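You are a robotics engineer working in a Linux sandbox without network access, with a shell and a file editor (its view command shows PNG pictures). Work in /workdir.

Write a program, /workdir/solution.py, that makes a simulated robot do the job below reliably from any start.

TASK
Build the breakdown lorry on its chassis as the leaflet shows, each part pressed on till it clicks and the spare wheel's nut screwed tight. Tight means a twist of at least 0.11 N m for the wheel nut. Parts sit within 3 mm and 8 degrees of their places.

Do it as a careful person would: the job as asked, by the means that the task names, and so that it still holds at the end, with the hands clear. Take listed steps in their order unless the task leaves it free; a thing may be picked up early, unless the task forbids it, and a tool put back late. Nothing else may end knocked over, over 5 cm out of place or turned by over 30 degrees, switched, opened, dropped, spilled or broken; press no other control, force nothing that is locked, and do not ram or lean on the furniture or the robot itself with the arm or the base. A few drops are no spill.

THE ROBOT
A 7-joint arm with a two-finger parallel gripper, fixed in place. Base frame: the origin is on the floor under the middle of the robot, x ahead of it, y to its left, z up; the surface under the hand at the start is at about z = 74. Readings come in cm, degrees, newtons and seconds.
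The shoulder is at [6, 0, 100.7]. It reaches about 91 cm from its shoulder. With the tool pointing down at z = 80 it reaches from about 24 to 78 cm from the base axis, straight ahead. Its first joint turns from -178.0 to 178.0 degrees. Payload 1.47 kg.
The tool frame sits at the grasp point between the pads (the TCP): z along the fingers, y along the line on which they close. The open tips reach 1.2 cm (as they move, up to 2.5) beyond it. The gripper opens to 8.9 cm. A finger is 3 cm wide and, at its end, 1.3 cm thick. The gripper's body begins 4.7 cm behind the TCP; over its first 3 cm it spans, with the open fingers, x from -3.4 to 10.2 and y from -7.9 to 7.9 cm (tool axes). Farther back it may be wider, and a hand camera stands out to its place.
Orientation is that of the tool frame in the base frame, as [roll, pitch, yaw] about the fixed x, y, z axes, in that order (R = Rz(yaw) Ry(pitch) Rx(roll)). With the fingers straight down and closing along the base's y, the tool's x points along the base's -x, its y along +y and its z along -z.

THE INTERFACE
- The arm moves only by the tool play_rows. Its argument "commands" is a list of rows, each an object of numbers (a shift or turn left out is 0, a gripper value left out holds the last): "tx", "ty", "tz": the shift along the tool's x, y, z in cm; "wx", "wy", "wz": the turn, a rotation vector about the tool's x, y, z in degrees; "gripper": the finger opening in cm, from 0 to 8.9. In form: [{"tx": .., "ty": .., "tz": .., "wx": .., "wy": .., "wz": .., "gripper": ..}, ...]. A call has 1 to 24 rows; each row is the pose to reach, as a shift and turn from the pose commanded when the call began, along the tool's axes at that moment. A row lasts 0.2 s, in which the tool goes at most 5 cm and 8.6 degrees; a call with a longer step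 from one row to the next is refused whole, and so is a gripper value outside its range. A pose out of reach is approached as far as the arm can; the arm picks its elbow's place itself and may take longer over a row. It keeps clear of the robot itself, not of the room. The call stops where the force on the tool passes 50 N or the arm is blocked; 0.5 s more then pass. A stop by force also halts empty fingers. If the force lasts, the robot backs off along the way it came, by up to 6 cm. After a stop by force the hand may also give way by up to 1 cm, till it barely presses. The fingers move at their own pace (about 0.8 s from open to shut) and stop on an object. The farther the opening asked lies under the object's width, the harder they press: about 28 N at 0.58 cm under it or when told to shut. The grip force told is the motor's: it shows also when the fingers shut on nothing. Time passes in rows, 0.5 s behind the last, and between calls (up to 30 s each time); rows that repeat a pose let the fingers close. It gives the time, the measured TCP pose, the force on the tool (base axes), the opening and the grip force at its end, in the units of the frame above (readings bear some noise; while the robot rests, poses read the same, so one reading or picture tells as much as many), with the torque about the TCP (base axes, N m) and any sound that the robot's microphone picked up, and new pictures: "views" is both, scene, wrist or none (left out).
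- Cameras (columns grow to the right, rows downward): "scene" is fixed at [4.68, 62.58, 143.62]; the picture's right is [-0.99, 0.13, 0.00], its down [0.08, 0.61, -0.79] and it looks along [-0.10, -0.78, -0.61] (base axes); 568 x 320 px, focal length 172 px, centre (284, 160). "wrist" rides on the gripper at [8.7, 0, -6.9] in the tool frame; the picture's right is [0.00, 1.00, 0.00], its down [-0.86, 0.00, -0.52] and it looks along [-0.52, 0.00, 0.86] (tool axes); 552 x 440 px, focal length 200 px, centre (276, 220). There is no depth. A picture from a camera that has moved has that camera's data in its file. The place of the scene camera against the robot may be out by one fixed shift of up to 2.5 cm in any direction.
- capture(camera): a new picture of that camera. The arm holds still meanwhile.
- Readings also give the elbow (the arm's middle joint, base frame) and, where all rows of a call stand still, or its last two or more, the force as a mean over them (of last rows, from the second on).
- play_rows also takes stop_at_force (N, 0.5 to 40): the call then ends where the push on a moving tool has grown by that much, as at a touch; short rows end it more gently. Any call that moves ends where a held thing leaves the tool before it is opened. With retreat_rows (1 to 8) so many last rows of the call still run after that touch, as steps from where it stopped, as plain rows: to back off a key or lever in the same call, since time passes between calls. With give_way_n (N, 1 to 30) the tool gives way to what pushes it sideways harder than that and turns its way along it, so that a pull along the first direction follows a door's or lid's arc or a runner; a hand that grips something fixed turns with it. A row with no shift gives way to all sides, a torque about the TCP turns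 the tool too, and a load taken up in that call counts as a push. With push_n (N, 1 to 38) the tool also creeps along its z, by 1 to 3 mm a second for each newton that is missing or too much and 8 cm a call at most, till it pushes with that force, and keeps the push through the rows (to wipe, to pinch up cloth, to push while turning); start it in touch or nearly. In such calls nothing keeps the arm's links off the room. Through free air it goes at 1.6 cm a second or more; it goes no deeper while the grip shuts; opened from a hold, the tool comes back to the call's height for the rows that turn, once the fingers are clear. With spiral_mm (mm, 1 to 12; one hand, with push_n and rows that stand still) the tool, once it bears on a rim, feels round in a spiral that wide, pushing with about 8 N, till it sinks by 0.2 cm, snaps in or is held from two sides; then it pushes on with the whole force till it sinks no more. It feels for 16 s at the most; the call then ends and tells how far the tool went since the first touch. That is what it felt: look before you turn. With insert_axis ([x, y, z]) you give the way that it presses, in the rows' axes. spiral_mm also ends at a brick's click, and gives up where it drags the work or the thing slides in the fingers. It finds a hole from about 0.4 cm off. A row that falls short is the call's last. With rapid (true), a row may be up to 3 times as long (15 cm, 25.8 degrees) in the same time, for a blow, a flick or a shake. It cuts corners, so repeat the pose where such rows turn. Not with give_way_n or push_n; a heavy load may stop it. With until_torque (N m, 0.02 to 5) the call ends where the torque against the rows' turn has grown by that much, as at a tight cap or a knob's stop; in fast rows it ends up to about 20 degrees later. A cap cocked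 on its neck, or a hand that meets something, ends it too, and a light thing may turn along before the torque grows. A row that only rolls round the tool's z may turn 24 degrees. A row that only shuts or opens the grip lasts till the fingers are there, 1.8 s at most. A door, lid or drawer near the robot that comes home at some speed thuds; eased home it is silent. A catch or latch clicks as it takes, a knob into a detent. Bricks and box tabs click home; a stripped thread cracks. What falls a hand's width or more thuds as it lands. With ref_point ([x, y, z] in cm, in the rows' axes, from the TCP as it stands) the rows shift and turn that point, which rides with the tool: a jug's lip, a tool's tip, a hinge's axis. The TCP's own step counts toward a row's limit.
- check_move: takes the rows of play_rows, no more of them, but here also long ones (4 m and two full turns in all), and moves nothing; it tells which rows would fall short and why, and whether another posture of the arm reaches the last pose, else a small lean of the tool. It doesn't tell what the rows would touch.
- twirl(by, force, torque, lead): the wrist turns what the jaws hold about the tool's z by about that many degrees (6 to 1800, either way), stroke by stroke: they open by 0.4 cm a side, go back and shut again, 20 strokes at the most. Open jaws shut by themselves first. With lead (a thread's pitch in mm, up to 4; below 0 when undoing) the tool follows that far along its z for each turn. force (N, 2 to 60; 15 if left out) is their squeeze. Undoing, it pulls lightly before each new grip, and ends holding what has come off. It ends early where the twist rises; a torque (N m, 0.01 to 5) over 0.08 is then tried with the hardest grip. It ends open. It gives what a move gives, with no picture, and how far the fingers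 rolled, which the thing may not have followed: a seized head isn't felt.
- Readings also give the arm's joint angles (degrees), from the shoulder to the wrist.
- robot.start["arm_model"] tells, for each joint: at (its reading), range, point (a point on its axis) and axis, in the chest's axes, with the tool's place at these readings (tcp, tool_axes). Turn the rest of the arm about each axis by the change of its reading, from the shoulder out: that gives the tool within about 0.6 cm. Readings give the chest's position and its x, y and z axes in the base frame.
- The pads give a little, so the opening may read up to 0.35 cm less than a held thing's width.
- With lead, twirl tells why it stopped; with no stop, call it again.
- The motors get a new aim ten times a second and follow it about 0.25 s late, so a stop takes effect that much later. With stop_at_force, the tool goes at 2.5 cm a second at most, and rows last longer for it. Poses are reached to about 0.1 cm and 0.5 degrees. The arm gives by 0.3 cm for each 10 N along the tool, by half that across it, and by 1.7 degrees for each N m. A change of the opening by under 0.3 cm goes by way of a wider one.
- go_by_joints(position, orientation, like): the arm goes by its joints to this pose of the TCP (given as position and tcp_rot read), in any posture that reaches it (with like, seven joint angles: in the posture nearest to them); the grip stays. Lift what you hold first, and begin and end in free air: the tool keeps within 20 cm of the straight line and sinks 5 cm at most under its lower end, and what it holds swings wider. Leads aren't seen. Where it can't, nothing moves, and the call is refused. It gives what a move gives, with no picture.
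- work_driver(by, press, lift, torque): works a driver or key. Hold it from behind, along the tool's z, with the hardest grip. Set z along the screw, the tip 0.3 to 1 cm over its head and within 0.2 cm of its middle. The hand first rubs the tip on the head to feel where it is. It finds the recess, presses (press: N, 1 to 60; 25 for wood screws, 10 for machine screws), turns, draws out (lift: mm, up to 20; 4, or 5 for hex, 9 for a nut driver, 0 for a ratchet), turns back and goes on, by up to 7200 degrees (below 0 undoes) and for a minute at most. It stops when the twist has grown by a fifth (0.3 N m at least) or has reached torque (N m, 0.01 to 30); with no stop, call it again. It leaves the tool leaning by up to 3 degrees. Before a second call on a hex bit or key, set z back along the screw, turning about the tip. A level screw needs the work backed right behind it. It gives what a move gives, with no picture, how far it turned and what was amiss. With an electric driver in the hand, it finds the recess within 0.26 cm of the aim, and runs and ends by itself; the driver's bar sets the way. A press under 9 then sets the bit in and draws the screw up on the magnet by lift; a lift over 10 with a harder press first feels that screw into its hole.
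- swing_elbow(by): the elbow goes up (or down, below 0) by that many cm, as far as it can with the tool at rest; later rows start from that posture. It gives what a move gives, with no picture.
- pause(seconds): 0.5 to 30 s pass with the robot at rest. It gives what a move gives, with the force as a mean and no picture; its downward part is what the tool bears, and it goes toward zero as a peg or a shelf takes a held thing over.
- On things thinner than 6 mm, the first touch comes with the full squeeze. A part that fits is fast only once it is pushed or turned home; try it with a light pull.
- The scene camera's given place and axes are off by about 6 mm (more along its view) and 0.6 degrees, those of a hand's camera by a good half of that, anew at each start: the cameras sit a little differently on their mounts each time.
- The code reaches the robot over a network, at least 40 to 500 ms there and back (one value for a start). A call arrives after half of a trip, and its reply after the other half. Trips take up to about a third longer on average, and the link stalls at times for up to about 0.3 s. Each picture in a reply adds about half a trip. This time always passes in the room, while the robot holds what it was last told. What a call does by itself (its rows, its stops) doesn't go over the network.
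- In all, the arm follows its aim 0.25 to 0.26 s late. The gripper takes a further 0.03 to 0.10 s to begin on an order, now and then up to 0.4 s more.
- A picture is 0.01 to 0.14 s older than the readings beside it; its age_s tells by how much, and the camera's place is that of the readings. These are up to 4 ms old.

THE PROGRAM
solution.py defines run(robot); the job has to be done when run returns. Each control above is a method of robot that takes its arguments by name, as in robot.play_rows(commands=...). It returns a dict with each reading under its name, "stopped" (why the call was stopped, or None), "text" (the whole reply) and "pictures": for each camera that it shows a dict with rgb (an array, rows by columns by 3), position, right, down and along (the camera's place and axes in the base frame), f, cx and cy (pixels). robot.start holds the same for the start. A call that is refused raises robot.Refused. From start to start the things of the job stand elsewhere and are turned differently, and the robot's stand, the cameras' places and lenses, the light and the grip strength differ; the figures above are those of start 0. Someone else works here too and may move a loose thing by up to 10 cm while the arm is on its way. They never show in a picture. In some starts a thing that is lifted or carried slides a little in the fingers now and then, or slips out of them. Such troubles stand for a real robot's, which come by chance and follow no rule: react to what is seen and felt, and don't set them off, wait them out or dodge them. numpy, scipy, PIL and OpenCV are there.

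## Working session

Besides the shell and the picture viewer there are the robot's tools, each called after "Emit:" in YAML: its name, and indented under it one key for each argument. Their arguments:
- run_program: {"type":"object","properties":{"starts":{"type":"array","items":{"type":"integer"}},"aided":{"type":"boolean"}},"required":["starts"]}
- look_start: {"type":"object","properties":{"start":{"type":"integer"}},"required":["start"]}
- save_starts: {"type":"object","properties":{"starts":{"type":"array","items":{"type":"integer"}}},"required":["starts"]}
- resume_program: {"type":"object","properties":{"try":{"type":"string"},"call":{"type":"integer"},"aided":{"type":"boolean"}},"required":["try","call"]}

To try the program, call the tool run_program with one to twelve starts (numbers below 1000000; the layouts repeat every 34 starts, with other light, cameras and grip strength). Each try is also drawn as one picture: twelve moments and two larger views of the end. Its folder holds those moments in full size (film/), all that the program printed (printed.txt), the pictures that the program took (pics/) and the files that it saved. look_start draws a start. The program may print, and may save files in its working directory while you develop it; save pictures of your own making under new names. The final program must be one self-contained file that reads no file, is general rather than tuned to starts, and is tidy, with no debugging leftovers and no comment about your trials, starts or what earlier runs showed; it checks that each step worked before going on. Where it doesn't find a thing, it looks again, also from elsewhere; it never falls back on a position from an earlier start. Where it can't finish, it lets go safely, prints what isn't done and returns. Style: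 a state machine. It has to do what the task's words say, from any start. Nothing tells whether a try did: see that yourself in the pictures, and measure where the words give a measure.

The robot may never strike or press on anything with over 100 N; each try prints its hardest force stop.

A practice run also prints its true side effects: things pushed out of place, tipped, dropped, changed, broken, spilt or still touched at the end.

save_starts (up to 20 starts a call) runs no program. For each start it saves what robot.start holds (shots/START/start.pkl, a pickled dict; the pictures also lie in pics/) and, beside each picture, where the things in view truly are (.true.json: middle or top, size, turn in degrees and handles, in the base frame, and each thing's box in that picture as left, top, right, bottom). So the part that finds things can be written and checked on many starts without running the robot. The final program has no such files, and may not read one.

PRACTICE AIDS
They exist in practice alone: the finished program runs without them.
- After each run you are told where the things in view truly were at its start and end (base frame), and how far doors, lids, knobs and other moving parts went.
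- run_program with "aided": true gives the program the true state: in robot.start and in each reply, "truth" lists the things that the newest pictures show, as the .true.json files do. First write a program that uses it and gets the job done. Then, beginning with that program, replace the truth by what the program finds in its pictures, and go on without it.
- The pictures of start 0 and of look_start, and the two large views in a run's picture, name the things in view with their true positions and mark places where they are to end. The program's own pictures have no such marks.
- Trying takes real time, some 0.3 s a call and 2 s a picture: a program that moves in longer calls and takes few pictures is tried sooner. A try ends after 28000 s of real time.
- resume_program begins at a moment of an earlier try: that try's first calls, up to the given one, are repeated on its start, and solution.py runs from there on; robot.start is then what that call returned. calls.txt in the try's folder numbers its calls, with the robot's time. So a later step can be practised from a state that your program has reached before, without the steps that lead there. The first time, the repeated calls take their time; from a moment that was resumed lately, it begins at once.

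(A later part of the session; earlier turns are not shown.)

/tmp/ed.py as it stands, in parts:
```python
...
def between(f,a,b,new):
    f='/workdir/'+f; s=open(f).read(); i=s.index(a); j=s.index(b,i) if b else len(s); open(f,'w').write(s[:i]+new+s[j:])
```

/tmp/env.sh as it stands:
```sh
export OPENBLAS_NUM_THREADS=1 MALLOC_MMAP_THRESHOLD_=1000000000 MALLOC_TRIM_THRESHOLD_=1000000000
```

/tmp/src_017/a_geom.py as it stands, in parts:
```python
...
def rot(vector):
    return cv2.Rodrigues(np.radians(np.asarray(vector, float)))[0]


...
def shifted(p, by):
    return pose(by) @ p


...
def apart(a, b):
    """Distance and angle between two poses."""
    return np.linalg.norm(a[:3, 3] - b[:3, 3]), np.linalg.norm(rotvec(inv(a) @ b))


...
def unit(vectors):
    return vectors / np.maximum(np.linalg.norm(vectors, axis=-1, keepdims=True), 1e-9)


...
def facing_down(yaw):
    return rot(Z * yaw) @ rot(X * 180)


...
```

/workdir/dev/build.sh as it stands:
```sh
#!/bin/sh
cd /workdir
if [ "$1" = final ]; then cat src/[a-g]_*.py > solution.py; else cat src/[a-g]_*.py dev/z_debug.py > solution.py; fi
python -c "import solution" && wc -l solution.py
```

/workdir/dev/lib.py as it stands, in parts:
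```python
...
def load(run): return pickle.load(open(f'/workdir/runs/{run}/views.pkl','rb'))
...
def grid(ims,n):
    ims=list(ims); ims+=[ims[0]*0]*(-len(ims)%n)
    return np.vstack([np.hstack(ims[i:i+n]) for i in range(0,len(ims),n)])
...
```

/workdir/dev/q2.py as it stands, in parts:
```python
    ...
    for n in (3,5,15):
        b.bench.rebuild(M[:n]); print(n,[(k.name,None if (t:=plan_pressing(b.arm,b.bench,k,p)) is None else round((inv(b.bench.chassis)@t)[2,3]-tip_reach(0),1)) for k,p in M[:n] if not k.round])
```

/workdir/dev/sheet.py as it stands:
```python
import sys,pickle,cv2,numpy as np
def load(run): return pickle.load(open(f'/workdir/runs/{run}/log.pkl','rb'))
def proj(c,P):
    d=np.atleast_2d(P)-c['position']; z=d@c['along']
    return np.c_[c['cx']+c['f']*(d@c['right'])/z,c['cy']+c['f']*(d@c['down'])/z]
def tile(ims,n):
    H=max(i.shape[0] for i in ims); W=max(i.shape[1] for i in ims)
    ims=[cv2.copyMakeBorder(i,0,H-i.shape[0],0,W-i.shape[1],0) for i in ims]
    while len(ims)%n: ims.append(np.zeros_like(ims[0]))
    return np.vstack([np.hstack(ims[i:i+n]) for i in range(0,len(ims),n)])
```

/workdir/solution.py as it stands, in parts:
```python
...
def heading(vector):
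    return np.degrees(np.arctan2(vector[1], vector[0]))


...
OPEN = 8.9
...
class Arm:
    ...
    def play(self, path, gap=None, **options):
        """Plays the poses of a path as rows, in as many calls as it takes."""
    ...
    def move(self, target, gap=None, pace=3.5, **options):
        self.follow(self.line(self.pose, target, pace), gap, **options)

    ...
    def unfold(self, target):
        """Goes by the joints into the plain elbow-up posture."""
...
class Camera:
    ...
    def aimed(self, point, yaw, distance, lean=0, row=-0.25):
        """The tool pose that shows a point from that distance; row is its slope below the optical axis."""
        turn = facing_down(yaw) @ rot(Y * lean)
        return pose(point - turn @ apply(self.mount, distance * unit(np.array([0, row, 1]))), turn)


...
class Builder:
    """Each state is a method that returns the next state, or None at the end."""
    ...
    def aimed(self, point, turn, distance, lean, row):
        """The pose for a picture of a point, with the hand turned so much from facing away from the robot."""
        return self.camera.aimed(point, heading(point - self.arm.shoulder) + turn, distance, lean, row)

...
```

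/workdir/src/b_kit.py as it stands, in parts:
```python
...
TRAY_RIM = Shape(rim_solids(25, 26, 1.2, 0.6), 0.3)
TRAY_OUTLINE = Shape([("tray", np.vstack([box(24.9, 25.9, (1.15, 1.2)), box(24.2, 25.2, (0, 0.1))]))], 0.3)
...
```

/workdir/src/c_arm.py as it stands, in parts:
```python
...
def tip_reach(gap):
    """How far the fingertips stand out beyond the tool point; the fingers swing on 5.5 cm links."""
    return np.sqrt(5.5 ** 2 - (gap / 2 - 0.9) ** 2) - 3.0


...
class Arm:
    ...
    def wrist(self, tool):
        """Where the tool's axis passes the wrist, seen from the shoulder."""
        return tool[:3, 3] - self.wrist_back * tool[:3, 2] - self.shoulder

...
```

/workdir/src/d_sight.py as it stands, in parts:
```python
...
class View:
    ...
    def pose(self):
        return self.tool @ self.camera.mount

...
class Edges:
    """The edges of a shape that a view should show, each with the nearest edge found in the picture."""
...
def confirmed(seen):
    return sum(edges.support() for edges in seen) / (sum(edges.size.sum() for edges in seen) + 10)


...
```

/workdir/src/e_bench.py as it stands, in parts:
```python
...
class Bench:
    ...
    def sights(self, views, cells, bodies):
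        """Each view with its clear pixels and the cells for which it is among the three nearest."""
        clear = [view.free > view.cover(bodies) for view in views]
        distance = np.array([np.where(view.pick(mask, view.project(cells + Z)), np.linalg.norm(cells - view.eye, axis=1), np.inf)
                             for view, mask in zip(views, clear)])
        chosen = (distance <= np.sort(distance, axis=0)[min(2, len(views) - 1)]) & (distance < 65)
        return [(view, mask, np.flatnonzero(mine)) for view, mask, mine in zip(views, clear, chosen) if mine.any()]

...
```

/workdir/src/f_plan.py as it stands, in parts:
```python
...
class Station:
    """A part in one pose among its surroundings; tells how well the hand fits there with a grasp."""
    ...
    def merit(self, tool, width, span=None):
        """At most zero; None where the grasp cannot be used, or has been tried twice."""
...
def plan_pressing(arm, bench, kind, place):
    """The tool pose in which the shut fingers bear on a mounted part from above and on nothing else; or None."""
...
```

```bash
cd /workdir; . /tmp/env.sh; python - <<'E'
import sys; sys.path.insert(0,'/tmp')
from ed import *
between('src/e_bench.py','                if share > max(0.5, confirmed(','    def sights(','''                unmoved = confirmed([Edges(view, TRAY_OUTLINE, at, 1.5, others) for view in near])
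                if share > max(0.5, unmoved + 0.2) and apart(at, moved)[0] > 0.55:
                    self.trays[k] = TRAY_RIM, moved

''')
between('src/f_plan.py','def plan_pressing(','class Stance:','''def plan_pressing(arm, bench, kind, place):
    """The tool pose in which the tips of the shut fingers bear on a mounted part and on nothing else; or None."""
    at, own, tip = bench.chassis @ place, kind.shape.cloud, tip_reach(0)
    station, tools = Station(arm, bench, at), []
    for spot, yaw in itertools.product(((0, 0), (-1, 0), (0, 1.2)), range(0, 360, 90)):
        under = own[(np.abs((own[:, :2] - spot) @ rot(Z * yaw)[:2, :2]) < (1.5, 0.65)).all(1)]
        tool = at @ pose((*spot, under[:, 2].max(initial=0) + tip), facing_down(yaw))
        if len(under) and station.merit(shifted(tool, 0.4 * Z), 0) is not None:
            tools.append((tool[2, 3] + 0.3 * np.hypot(*spot), tool))
    return min(tools, key=lambda pair: pair[0])[1] if tools else None


''')
E
sed -i 's/round((inv(b.bench.chassis)@t)\[2,3\]-tip_reach(0),1)/str(((inv(b.bench.chassis@p)@t)[:3,3]-Z*tip_reach(0)).round(1))/' dev/q2.py
python dev/q2.py 0 > /tmp/a.txt 2>&1 & python dev/q2.py 1 > /tmp/b.txt 2>&1; wait; cat /tmp/a.txt /tmp/b.txt | sed 's/np.float64//g' | grep -v "^    " | cut -c1-430 | awk 'NR<9||NR>11'; sh dev/build.sh; ls runs/00[1-5]*/ | head -40
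```

```text
017_start16 2 tray err first 0.17 median 0.17 max 0.17
017_start21 2 tray err first 0.13 median 0.13 max 0.13
017_start24 2 tray err first 0.11 median 0.11 max 0.11
017_start27 2 tray err first 0.08 median 0.08 max 0.08
017_start9 2 tray err first 0.25 median 0.25 max 0.25
3 [('battery pack', '[-0.   0.   2.6]'), ('drive motor', '[0.  0.  2.9]'), ('dashboard', '[0.  1.2 2.6]')]
5 [('battery pack', '[-0.   0.   2.6]'), ('drive motor', '[0.  0.  2.9]'), ('dashboard', '[0.  1.2 2.6]'), ('seat', '[0.  0.  3.9]'), ('seat', '[0.  0.  3.9]')]
15 [('battery pack', None), ('drive motor', None), ('dashboard', None), ('seat', None), ('seat', None), ('cab', None), ('bumper', '[-1.   0.   1.6]'), ('bonnet', '[0.  0.  3.8]'), ('light bar', '[0.  0.  1.7]'), ('exhaust stack', '[0.  0.  7.8]'), ('exhaust stack', '[-0.   0.   7.8]'), ('crane post', None), ('crane jib', '[-1.   0.   3.1]')]
017_start20 2 tray err first 0.15 median 0.15 max 0.15
017_start23 2 tray err first 0.18 median 0.18 max 0.18
017_start26 2 tray err first 0.13 median 0.13 max 0.13
017_start29 2 tray err first 0.10 median 0.10 max 0.10
2241 solution.py
runs/002_start1/:
pics

runs/004_start6/:
calls.txt
film.png
log.pkl
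printed.txt
solution.py

runs/005_start6/:
calls.txt
film.png
log.pkl
printed.txt
solution.py
```

```bash
cd /workdir; . /tmp/env.sh; ls dev | tr '\n' ' '; ls *.png notes* 2>/dev/null; cat > dev/q1.py <<'E'
from lib import *
import cv2
best=[]
for f in sorted(glob.glob('/workdir/runs/00*/log.pkl')):
    try: L=pickle.load(open(f,'rb'))
    except Exception as e: print(f,e); continue
    lf=None
    for it in L:
        r=it[1] if isinstance(it,tuple) else it
        for t in (r.get('truth') or []):
            if 'leaflet' in t['name']: lf=t
    for i,it in enumerate(L):
        r=it[1] if isinstance(it,tuple) else it
        p=(r.get('pictures') or {}).get('wrist')
        if p is not None and lf:
            d=np.array(lf['centre'])-p['position']
            if unit(d)@p['along']>.75: best.append((np.linalg.norm(d),f,i))
for b in sorted(best)[:12]: print(b)
E
python dev/q1.py
```

```text
ba.py base.py build.sh cal14_cam.pkl cal14_tool.pkl col.pkl ext.py fing.py fitcha.py fitlib.py fitparts.py fits.pkl kin0.py lay.py lay_a.png lay_b.png lib.py m_collect.py mounts.pkl parts_sheet.py q1.py q2.py rect.py resume.py rows.pkl sheet.py show.py summ.py t_acc.py t_cal.py t_close.py t_col.py t_colplot.py t_dbg.py t_find.py t_find2.py t_hand.py t_handshow.py t_insp.py t_mem.py t_ov.py t_plan.py t_rest.py t_rows.py t_short.py t_show.py t_study.py tab.py up.py v.png v1.png v2.png v3.png z_debug.py (np.float64(27.943031331621846), '/workdir/runs/004_start6/log.pkl', 4)
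(np.float64(27.947321875270976), '/workdir/runs/004_start6/log.pkl', 5)
(np.float64(28.162075562713774), '/workdir/runs/004_start6/log.pkl', 3)
(np.float64(30.197869130122417), '/workdir/runs/004_start6/log.pkl', 2)
(np.float64(31.0808188437821), '/workdir/runs/004_start6/log.pkl', 1)
(np.float64(37.59285171412245), '/workdir/runs/004_start6/log.pkl', 0)
(np.float64(55.47343959049232), '/workdir/runs/009_start25/log.pkl', 0)
(np.float64(65.02555266970055), '/workdir/runs/009_start6/log.pkl', 0)
(np.float64(65.23041238563496), '/workdir/runs/009_start12/log.pkl', 0)
```

```bash
cd /workdir; . /tmp/env.sh; cat > dev/q1.py <<'E'
from lib import *
L=pickle.load(open('/workdir/runs/004_start6/log.pkl','rb'))
lf=[t for it in L for t in ((it[1] if isinstance(it,tuple) else it).get('truth') or []) if 'leaflet' in t['name']][0]; print(lf)
ims=[]
for i in (3,4,5):
    r=L[i][1] if isinstance(L[i],tuple) else L[i]; ims.append(cv2.resize(r['pictures']['wrist']['rgb'][:340,:,::-1],None,fx=1,fy=1,interpolation=cv2.INTER_CUBIC))
cv2.imwrite('/tmp/o.png',np.hstack(ims))
E
python dev/q1.py
```

```text
{'name': 'lorry leaflet', 'centre': [88.5, -7.5, 87.3], 'size': [42.0, 19.3, 26.5], 'yaw': -93.0, 'tilt': 0, 'foot_top_z': [74.0, 100.5]}
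```

View /tmp/o.png

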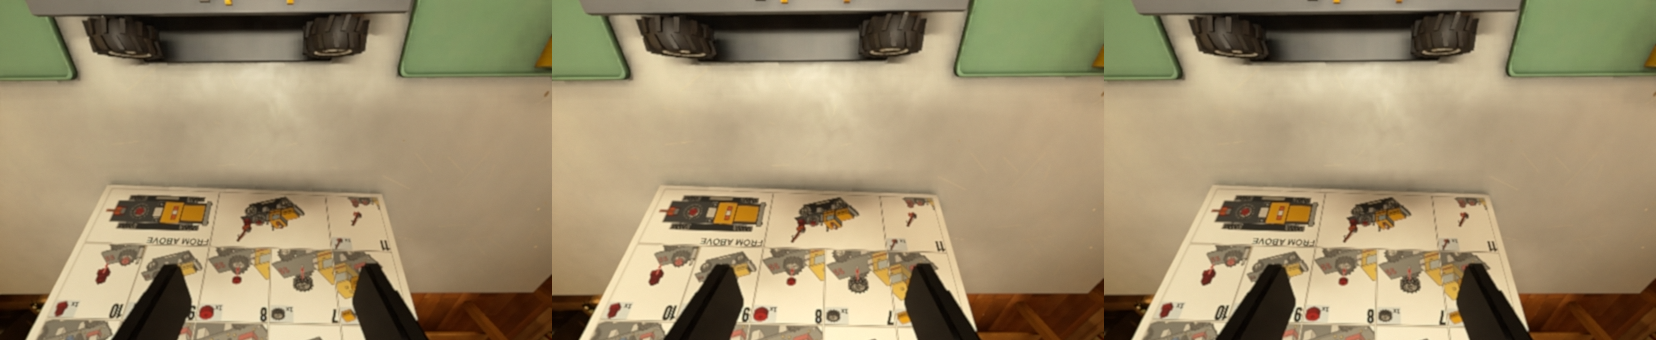

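```bash
cd /workdir; . /tmp/env.sh; cat src/[a-g]_*.py > solution.py; cat >> solution.py <<'E'

def run(robot):
    b = Builder(robot); arm = b.arm
    arm.unfold(pose((48, 0, 108), facing_down(160)))
    r = arm.play([arm.pose], views="both")
    lf = [t for t in r["truth"] if "leaflet" in t["name"]][0]
    c = np.array(lf["centre"]); out = rot(Z * (lf["yaw"] + 90)) @ X; side = np.cross(Z, out); up = unit(0.55 * out + 0.84 * Z)
    for k, (s, u, d) in enumerate(((0, 0, 26), (10, 7, 17), (-10, 7, 17), (-10, -3, 17), (10, -3, 17))):
        p = c + s * side + u * up
        for lean_ in (-22, 22):
            t = b.camera.aimed(p, heading(out) + 160, d + 3, lean_, -0.35)
            if t[:3, 2] @ out > 0: break
        try: arm.move(t, OPEN, views="wrist", stop_at_force=6)
        except Blocked as e: print(e); continue
        cv2.imwrite(f"leaf{k}.png", arm.reply["pictures"]["wrist"]["rgb"][:, :, ::-1])
        import pickle; pickle.dump((arm.reply["pictures"]["wrist"], lf), open(f"leaf{k}.pkl", "wb"))
E
python -c "import solution"
```

```text
(no output)
```

Emit:
run_program:
  starts: [21,24,26]
  aided: true

```text
start 21: the program crashed; ended at 8 s after 2 calls; force stops 0; side effects: none; picture: runs/018_start21/film.png
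truly, at the start (base frame, cm): spare wheel middle [29.1, -17.6, 75.0], turned -120.0 degrees; drive motor middle [42.9, 33.4, 75.8], turned -176.0 degrees; lorry bonnet middle [61.3, 40.5, 76.3], turned -90.0 degrees; front bumper middle [33.1, 14.4, 74.8], turned -67.0 degrees; dashboard middle [45.1, 43.0, 76.3], turned -169.0 degrees; lorry seat middle [33.0, 27.6, 76.0], turned -3.0 degrees; lorry seat middle [35.4, 36.8, 76.0], turned -136.0 degrees; lorry cab middle [58.6, 27.8, 78.1], turned -88.0 degrees; battery pack middle [41.5, 10.4, 75.3], turned -23.0 degrees; exhaust stack middle [43.0, -19.5, 78.3], turned -89.0 degrees; exhaust stack middle [43.0, -25.5, 78.3], turned -90.0 degrees; crane post middle [55.6, -43.2, 76.3], turned -50.0 degrees; crane jib middle [60.3, -33.9, 78.3], turned -88.0 degrees; light bar middle [43.7, 2.5, 74.9], turned -45.0 degrees; wheel nut middle [41.9, -44.3, 74.7], turned 34.0 degrees; crane parts tray middle [52.0, -28.0, 74.6], turned -90.0 degrees
truly, at the end (base frame, cm): spare wheel middle [29.1, -17.6, 75.0], turned -120.0 degrees; drive motor middle [42.9, 33.4, 75.8], turned -176.0 degrees; lorry bonnet middle [61.3, 40.5, 76.3], turned -90.0 degrees; front bumper middle [33.1, 14.4, 74.8], turned -67.0 degrees; dashboard middle [45.1, 43.0, 76.3], turned -169.0 degrees; lorry seat middle [33.0, 27.6, 76.0], turned -3.0 degrees; lorry seat middle [35.4, 36.8, 76.0], turned -136.0 degrees; lorry cab middle [58.6, 27.8, 78.1], turned -88.0 degrees; battery pack middle [41.5, 10.4, 75.3], turned -23.0 degrees; exhaust stack middle [43.0, -19.5, 78.3], turned -89.0 degrees; exhaust stack middle [43.0, -25.5, 78.3], turned -90.0 degrees; crane post middle [55.6, -43.2, 76.3], turned -50.0 degrees; crane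 jib middle [60.3, -33.9, 78.3], turned -88.0 degrees; light bar middle [43.7, 2.5, 74.9], turned -45.0 degrees; wheel nut middle [41.9, -44.3, 74.7], turned 34.0 degrees; lorry chassis middle [57.0, 3.0, 78.9], turned -90.0 degrees
Traceback (most recent call last):
  File "solution.py", line 2138, in run
    lf = [t for t in r["truth"] if "leaflet" in t["name"]][0]
         ~~~~~~~~~~~~~~~~~~~~~~~~~~~~~~~~~~~~~~~~~~~~~~~~~^^^
IndexError: list index out of range

start 24: the program crashed; ended at 4 s after 2 calls; force stops 0; side effects: none; picture: runs/018_start24/film.png
truly, at the start (base frame, cm): spare wheel middle [34.6, 7.0, 75.0], turned -55.0 degrees; drive motor middle [31.1, 36.1, 75.4], turned -35.0 degrees; lorry bonnet middle [61.3, 40.5, 76.3], turned -90.0 degrees; front bumper middle [42.3, 39.2, 75.2], turned 2.0 degrees; dashboard middle [48.9, 41.5, 76.3], turned 2.0 degrees; lorry seat middle [45.1, 9.8, 76.0], turned -125.0 degrees; lorry seat middle [34.6, 28.3, 76.0], turned -132.0 degrees; lorry cab middle [58.6, 27.8, 78.1], turned -88.0 degrees; battery pack middle [44.5, 15.6, 75.3], turned 133.0 degrees; exhaust stack middle [43.0, -19.5, 78.3], turned -89.0 degrees; exhaust stack middle [43.0, -25.5, 78.3], turned -90.0 degrees; crane post middle [34.8, -46.0, 76.3], turned 8.0 degrees; crane jib middle [67.1, -40.9, 77.9], turned 176.0 degrees; light bar middle [54.9, -38.4, 75.3], turned 67.0 degrees; wheel nut middle [38.0, -10.8, 74.7], turned 124.0 degrees; cab parts tray middle [52.0, 34.0, 74.6], turned -90.0 degrees
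truly, at the end (base frame, cm): spare wheel middle [34.6, 7.0, 75.0], turned -55.0 degrees; drive motor middle [31.1, 36.1, 75.4], turned -35.0 degrees; lorry bonnet middle [61.3, 40.5, 76.3], turned -90.0 degrees; front bumper middle [42.3, 39.2, 75.2], turned 2.0 degrees; dashboard middle [48.9, 41.5, 76.3], turned 2.0 degrees; lorry seat middle [45.1, 9.8, 76.0], turned -125.0 degrees; lorry seat middle [34.6, 28.3, 76.0], turned -132.0 degrees; lorry cab middle [58.6, 27.8, 78.1], turned -88.0 degrees; battery pack middle [44.5, 15.6, 75.3], turned 133.0 degrees; exhaust stack middle [43.0, -19.5, 78.3], turned -89.0 degrees; exhaust stack middle [43.0, -25.5, 78.3], turned -90.0 degrees; crane post middle [34.8, -46.0, 76.3], turned 8.0 degrees; crane jib middle [67.1, -40.9, 77.9], turned 176.0 degrees; light bar middle [54.9, -38.4, 75.3], turned 67.0 degrees; wheel nut middle [38.0, -10.8, 74.7], turned 124.0 degrees; lorry chassis middle [57.0, 3.0, 78.9], turned -90.0 degrees
Traceback (most recent call last):
  File "solution.py", line 2138, in run
    lf = [t for t in r["truth"] if "leaflet" in t["name"]][0]
         ~~~~~~~~~~~~~~~~~~~~~~~~~~~~~~~~~~~~~~~~~~~~~~~~~^^^
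IndexError: list index out of range

start 26: the program crashed; ended at 4 s after 2 calls; force stops 0; side effects: none; picture: runs/018_start26/film.png
truly, at the start (base frame, cm): spare wheel middle [51.8, -37.0, 75.4], turned -87.0 degrees; drive motor middle [55.0, 26.8, 75.8], turned -87.0 degrees; lorry bonnet middle [61.3, 25.5, 76.3], turned -90.0 degrees; front bumper middle [35.2, 15.2, 74.8], turned -10.0 degrees; dashboard middle [46.7, 24.7, 76.3], turned 25.0 degrees; lorry seat middle [34.5, 27.3, 76.0], turned -116.0 degrees; lorry seat middle [46.7, 1.3, 76.0], turned -119.0 degrees; lorry cab middle [58.6, 12.8, 78.1], turned -88.0 degrees; battery pack middle [42.7, -4.6, 75.3], turned 131.0 degrees; exhaust stack middle [43.0, -34.5, 78.3], turned -89.0 degrees; exhaust stack middle [43.0, -40.5, 78.3], turned -90.0 degrees; crane post middle [45.1, -22.9, 76.3], turned -55.0 degrees; crane jib middle [34.5, -44.8, 77.9], turned -136.0 degrees; light bar middle [54.9, -51.2, 75.3], turned 99.0 degrees; wheel nut middle [35.6, -33.2, 74.7], turned -5.0 degrees; lorry chassis middle [57.0, -12.0, 78.9], turned -90.0 degrees
truly, at the end (base frame, cm): spare wheel middle [51.8, -37.0, 75.4], turned -87.0 degrees; drive motor middle [55.0, 26.8, 75.8], turned -87.0 degrees; lorry bonnet middle [61.3, 25.5, 76.3], turned -90.0 degrees; front bumper middle [35.2, 15.2, 74.8], turned -10.0 degrees; dashboard middle [46.7, 24.7, 76.3], turned 25.0 degrees; lorry seat middle [34.5, 27.3, 76.0], turned -116.0 degrees; lorry seat middle [46.7, 1.3, 76.0], turned -119.0 degrees; lorry cab middle [58.6, 12.8, 78.1], turned -88.0 degrees; battery pack middle [42.7, -4.6, 75.3], turned 131.0 degrees; exhaust stack middle [43.0, -34.5, 78.3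], turned -89.0 degrees; exhaust stack middle [43.0, -40.5, 78.3], turned -90.0 degrees; crane post middle [45.1, -22.9, 76.3], turned -55.0 degrees; crane jib middle [34.5, -44.8, 77.9], turned -136.0 degrees; light bar middle [54.9, -51.2, 75.3], turned 99.0 degrees; wheel nut middle [35.6, -33.2, 74.7], turned -5.0 degrees; lorry chassis middle [57.0, -12.0, 78.9], turned -90.0 degrees
Traceback (most recent call last):
  File "solution.py", line 2138, in run
    lf = [t for t in r["truth"] if "leaflet" in t["name"]][0]
         ~~~~~~~~~~~~~~~~~~~~~~~~~~~~~~~~~~~~~~~~~~~~~~~~~^^^
IndexError: list index out of range
```

```bash
cd /workdir; . /tmp/env.sh; python - <<'E'
s=open('solution.py').read()
s=s.replace('''lf = [t for t in r["truth"] if "leaflet" in t["name"]][0]''','''lf = dict([t for t in r["truth"] if "chassis" in t["name"]][0]); lf["centre"] = [lf["centre"][0] + 31.5, lf["centre"][1], 87.3]''')
open('solution.py','w').write(s)
E
```

```text
(no output)
```

Emit:
run_program:
  starts: [24,26]
  aided: true

```text
start 24: the program ran to its end; ended at 27 s after 7 calls; force stops 0; side effects: none; picture: runs/019_start24/film.png
truly, at the start (base frame, cm): spare wheel middle [34.6, 7.0, 75.0], turned -55.0 degrees; drive motor middle [31.1, 36.1, 75.4], turned -35.0 degrees; lorry bonnet middle [61.3, 40.5, 76.3], turned -90.0 degrees; front bumper middle [42.3, 39.2, 75.2], turned 2.0 degrees; dashboard middle [48.9, 41.5, 76.3], turned 2.0 degrees; lorry seat middle [45.1, 9.8, 76.0], turned -125.0 degrees; lorry seat middle [34.6, 28.3, 76.0], turned -132.0 degrees; lorry cab middle [58.6, 27.8, 78.1], turned -88.0 degrees; battery pack middle [44.5, 15.6, 75.3], turned 133.0 degrees; exhaust stack middle [43.0, -19.5, 78.3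], turned -89.0 degrees; exhaust stack middle [43.0, -25.5, 78.3], turned -90.0 degrees; crane post middle [34.8, -46.0, 76.3], turned 8.0 degrees; crane jib middle [67.1, -40.9, 77.9], turned 176.0 degrees; light bar middle [54.9, -38.4, 75.3], turned 67.0 degrees; wheel nut middle [38.0, -10.8, 74.7], turned 124.0 degrees; cab parts tray middle [52.0, 34.0, 74.6], turned -90.0 degrees
truly, at the end (base frame, cm): spare wheel middle [34.6, 7.0, 75.0], turned -55.0 degrees; drive motor middle [31.1, 36.1, 75.4], turned -35.0 degrees; lorry bonnet middle [61.3, 40.5, 76.3], turned -90.0 degrees; front bumper middle [42.3, 39.2, 75.2], turned 2.0 degrees; dashboard middle [48.9, 41.5, 76.3], turned 2.0 degrees; lorry seat middle [45.1, 9.8, 76.0], turned -125.0 degrees; lorry seat middle [34.6, 28.3, 76.0], turned -132.0 degrees; lorry cab middle [58.6, 27.8, 78.1], turned -88.0 degrees; battery pack middle [44.5, 15.6, 75.3], turned 133.0 degrees; exhaust stack middle [43.0, -19.5, 78.3], turned -89.0 degrees; exhaust stack middle [43.0, -25.5, 78.3], turned -90.0 degrees; crane post middle [34.8, -46.0, 76.3], turned 8.0 degrees; crane jib middle [67.1, -40.9, 77.9], turned 176.0 degrees; light bar middle [54.9, -38.4, 75.3], turned 67.0 degrees; wheel nut middle [38.0, -10.8, 74.7], turned 124.0 degrees; lorry leaflet middle [89.0, 1.8, 87.3], turned -88.0 degrees
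the arm fell short
the arm fell short
the arm fell short
the arm fell short
the arm fell short

start 26: the program ran to its end; ended at 23 s after 7 calls; force stops 0; side effects: none; picture: runs/019_start26/film.png
truly, at the start (base frame, cm): spare wheel middle [51.8, -37.0, 75.4], turned -87.0 degrees; drive motor middle [55.0, 26.8, 75.8], turned -87.0 degrees; lorry bonnet middle [61.3, 25.5, 76.3], turned -90.0 degrees; front bumper middle [35.2, 15.2, 74.8], turned -10.0 degrees; dashboard middle [46.7, 24.7, 76.3], turned 25.0 degrees; lorry seat middle [34.5, 27.3, 76.0], turned -116.0 degrees; lorry seat middle [46.7, 1.3, 76.0], turned -119.0 degrees; lorry cab middle [58.6, 12.8, 78.1], turned -88.0 degrees; battery pack middle [42.7, -4.6, 75.3], turned 131.0 degrees; exhaust stack middle [43.0, -34.5, 78.3], turned -89.0 degrees; exhaust stack middle [43.0, -40.5, 78.3], turned -90.0 degrees; crane post middle [45.1, -22.9, 76.3], turned -55.0 degrees; crane jib middle [34.5, -44.8, 77.9], turned -136.0 degrees; light bar middle [54.9, -51.2, 75.3], turned 99.0 degrees; wheel nut middle [35.6, -33.2, 74.7], turned -5.0 degrees; lorry chassis middle [57.0, -12.0, 78.9], turned -90.0 degrees
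truly, at the end (base frame, cm): spare wheel middle [51.8, -37.0, 75.4], turned -87.0 degrees; drive motor middle [55.0, 26.8, 75.8], turned -87.0 degrees; lorry bonnet middle [61.3, 25.5, 76.3], turned -90.0 degrees; front bumper middle [35.2, 15.2, 74.8], turned -10.0 degrees; dashboard middle [46.7, 24.7, 76.3], turned 25.0 degrees; lorry seat middle [34.5, 27.3, 76.0], turned -116.0 degrees; lorry seat middle [46.7, 1.3, 76.0], turned -119.0 degrees; lorry cab middle [58.6, 12.8, 78.1], turned -88.0 degrees; battery pack middle [42.7, -4.6, 75.3], turned 131.0 degrees; exhaust stack middle [43.0, -34.5, 78.3], turned -89.0 degrees; exhaust stack middle [43.0, -40.5, 78.3], turned -90.0 degrees; crane post middle [45.1, -22.9, 76.3], turned -55.0 degrees; crane jib middle [34.5, -44.8, 77.9], turned -136.0 degrees; light bar middle [54.9, -51.2, 75.3], turned 99.0 degrees; lorry leaflet middle [89.0, -12.2, 87.3], turned -88.0 degrees; lorry chassis middle [57.0, -12.0, 78.9], turned -90.0 degrees
the arm fell short
the arm fell short
the arm fell short
the arm fell short
the arm fell short
```

```bash
cd /workdir; . /tmp/env.sh; sh dev/build.sh; ls runs/019_start24/pics; cat > dev/q1.py <<'E'
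from lib import *
ims=[cv2.imread(f) for f in sorted(glob.glob('/workdir/runs/019_start24/pics/*wrist.png'))[-5:]+sorted(glob.glob('/workdir/runs/019_start26/pics/*wrist.png'))[-5:-4]]
cv2.imwrite('/tmp/o.png',grid([cv2.resize(i,(414,330)) for i in ims],3))
E
python dev/q1.py
```

```text
2241 solution.py
000_scene.json
000_scene.png
000_wrist.json
000_wrist.png
002_scene.json
002_scene.png
002_wrist.json
002_wrist.png
003_wrist.json
003_wrist.png
005_wrist.json
005_wrist.png
006_wrist.json
006_wrist.png
007_wrist.json
007_wrist.png
009_wrist.json
009_wrist.png
```

View /tmp/o.png

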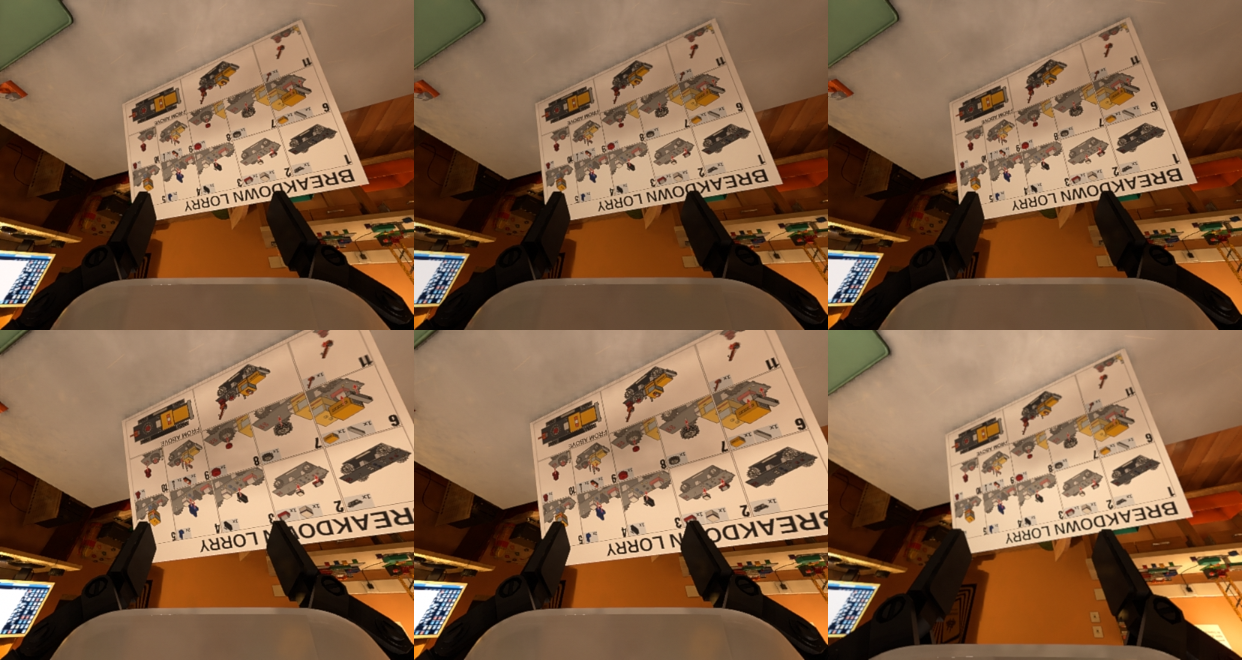

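```bash
cd /workdir; ls; ls runs | tail -5; wc -l src/* solution.py; cat dev/build.sh
```

```text
dev
pics
runs
shots
solution.py
src
start0
018_start21
018_start24
018_start26
019_start24
019_start26
   235 src/a_geom.py
   184 src/b_kit.py
   219 src/c_arm.py
   372 src/d_sight.py
   344 src/e_bench.py
   262 src/f_plan.py
   516 src/g_job.py
  2241 solution.py
  4373 total
#!/bin/sh
cd /workdir
if [ "$1" = final ]; then cat src/[a-g]_*.py > solution.py; else cat src/[a-g]_*.py dev/z_debug.py > solution.py; fi
python -c "import solution" && wc -l solution.py
```

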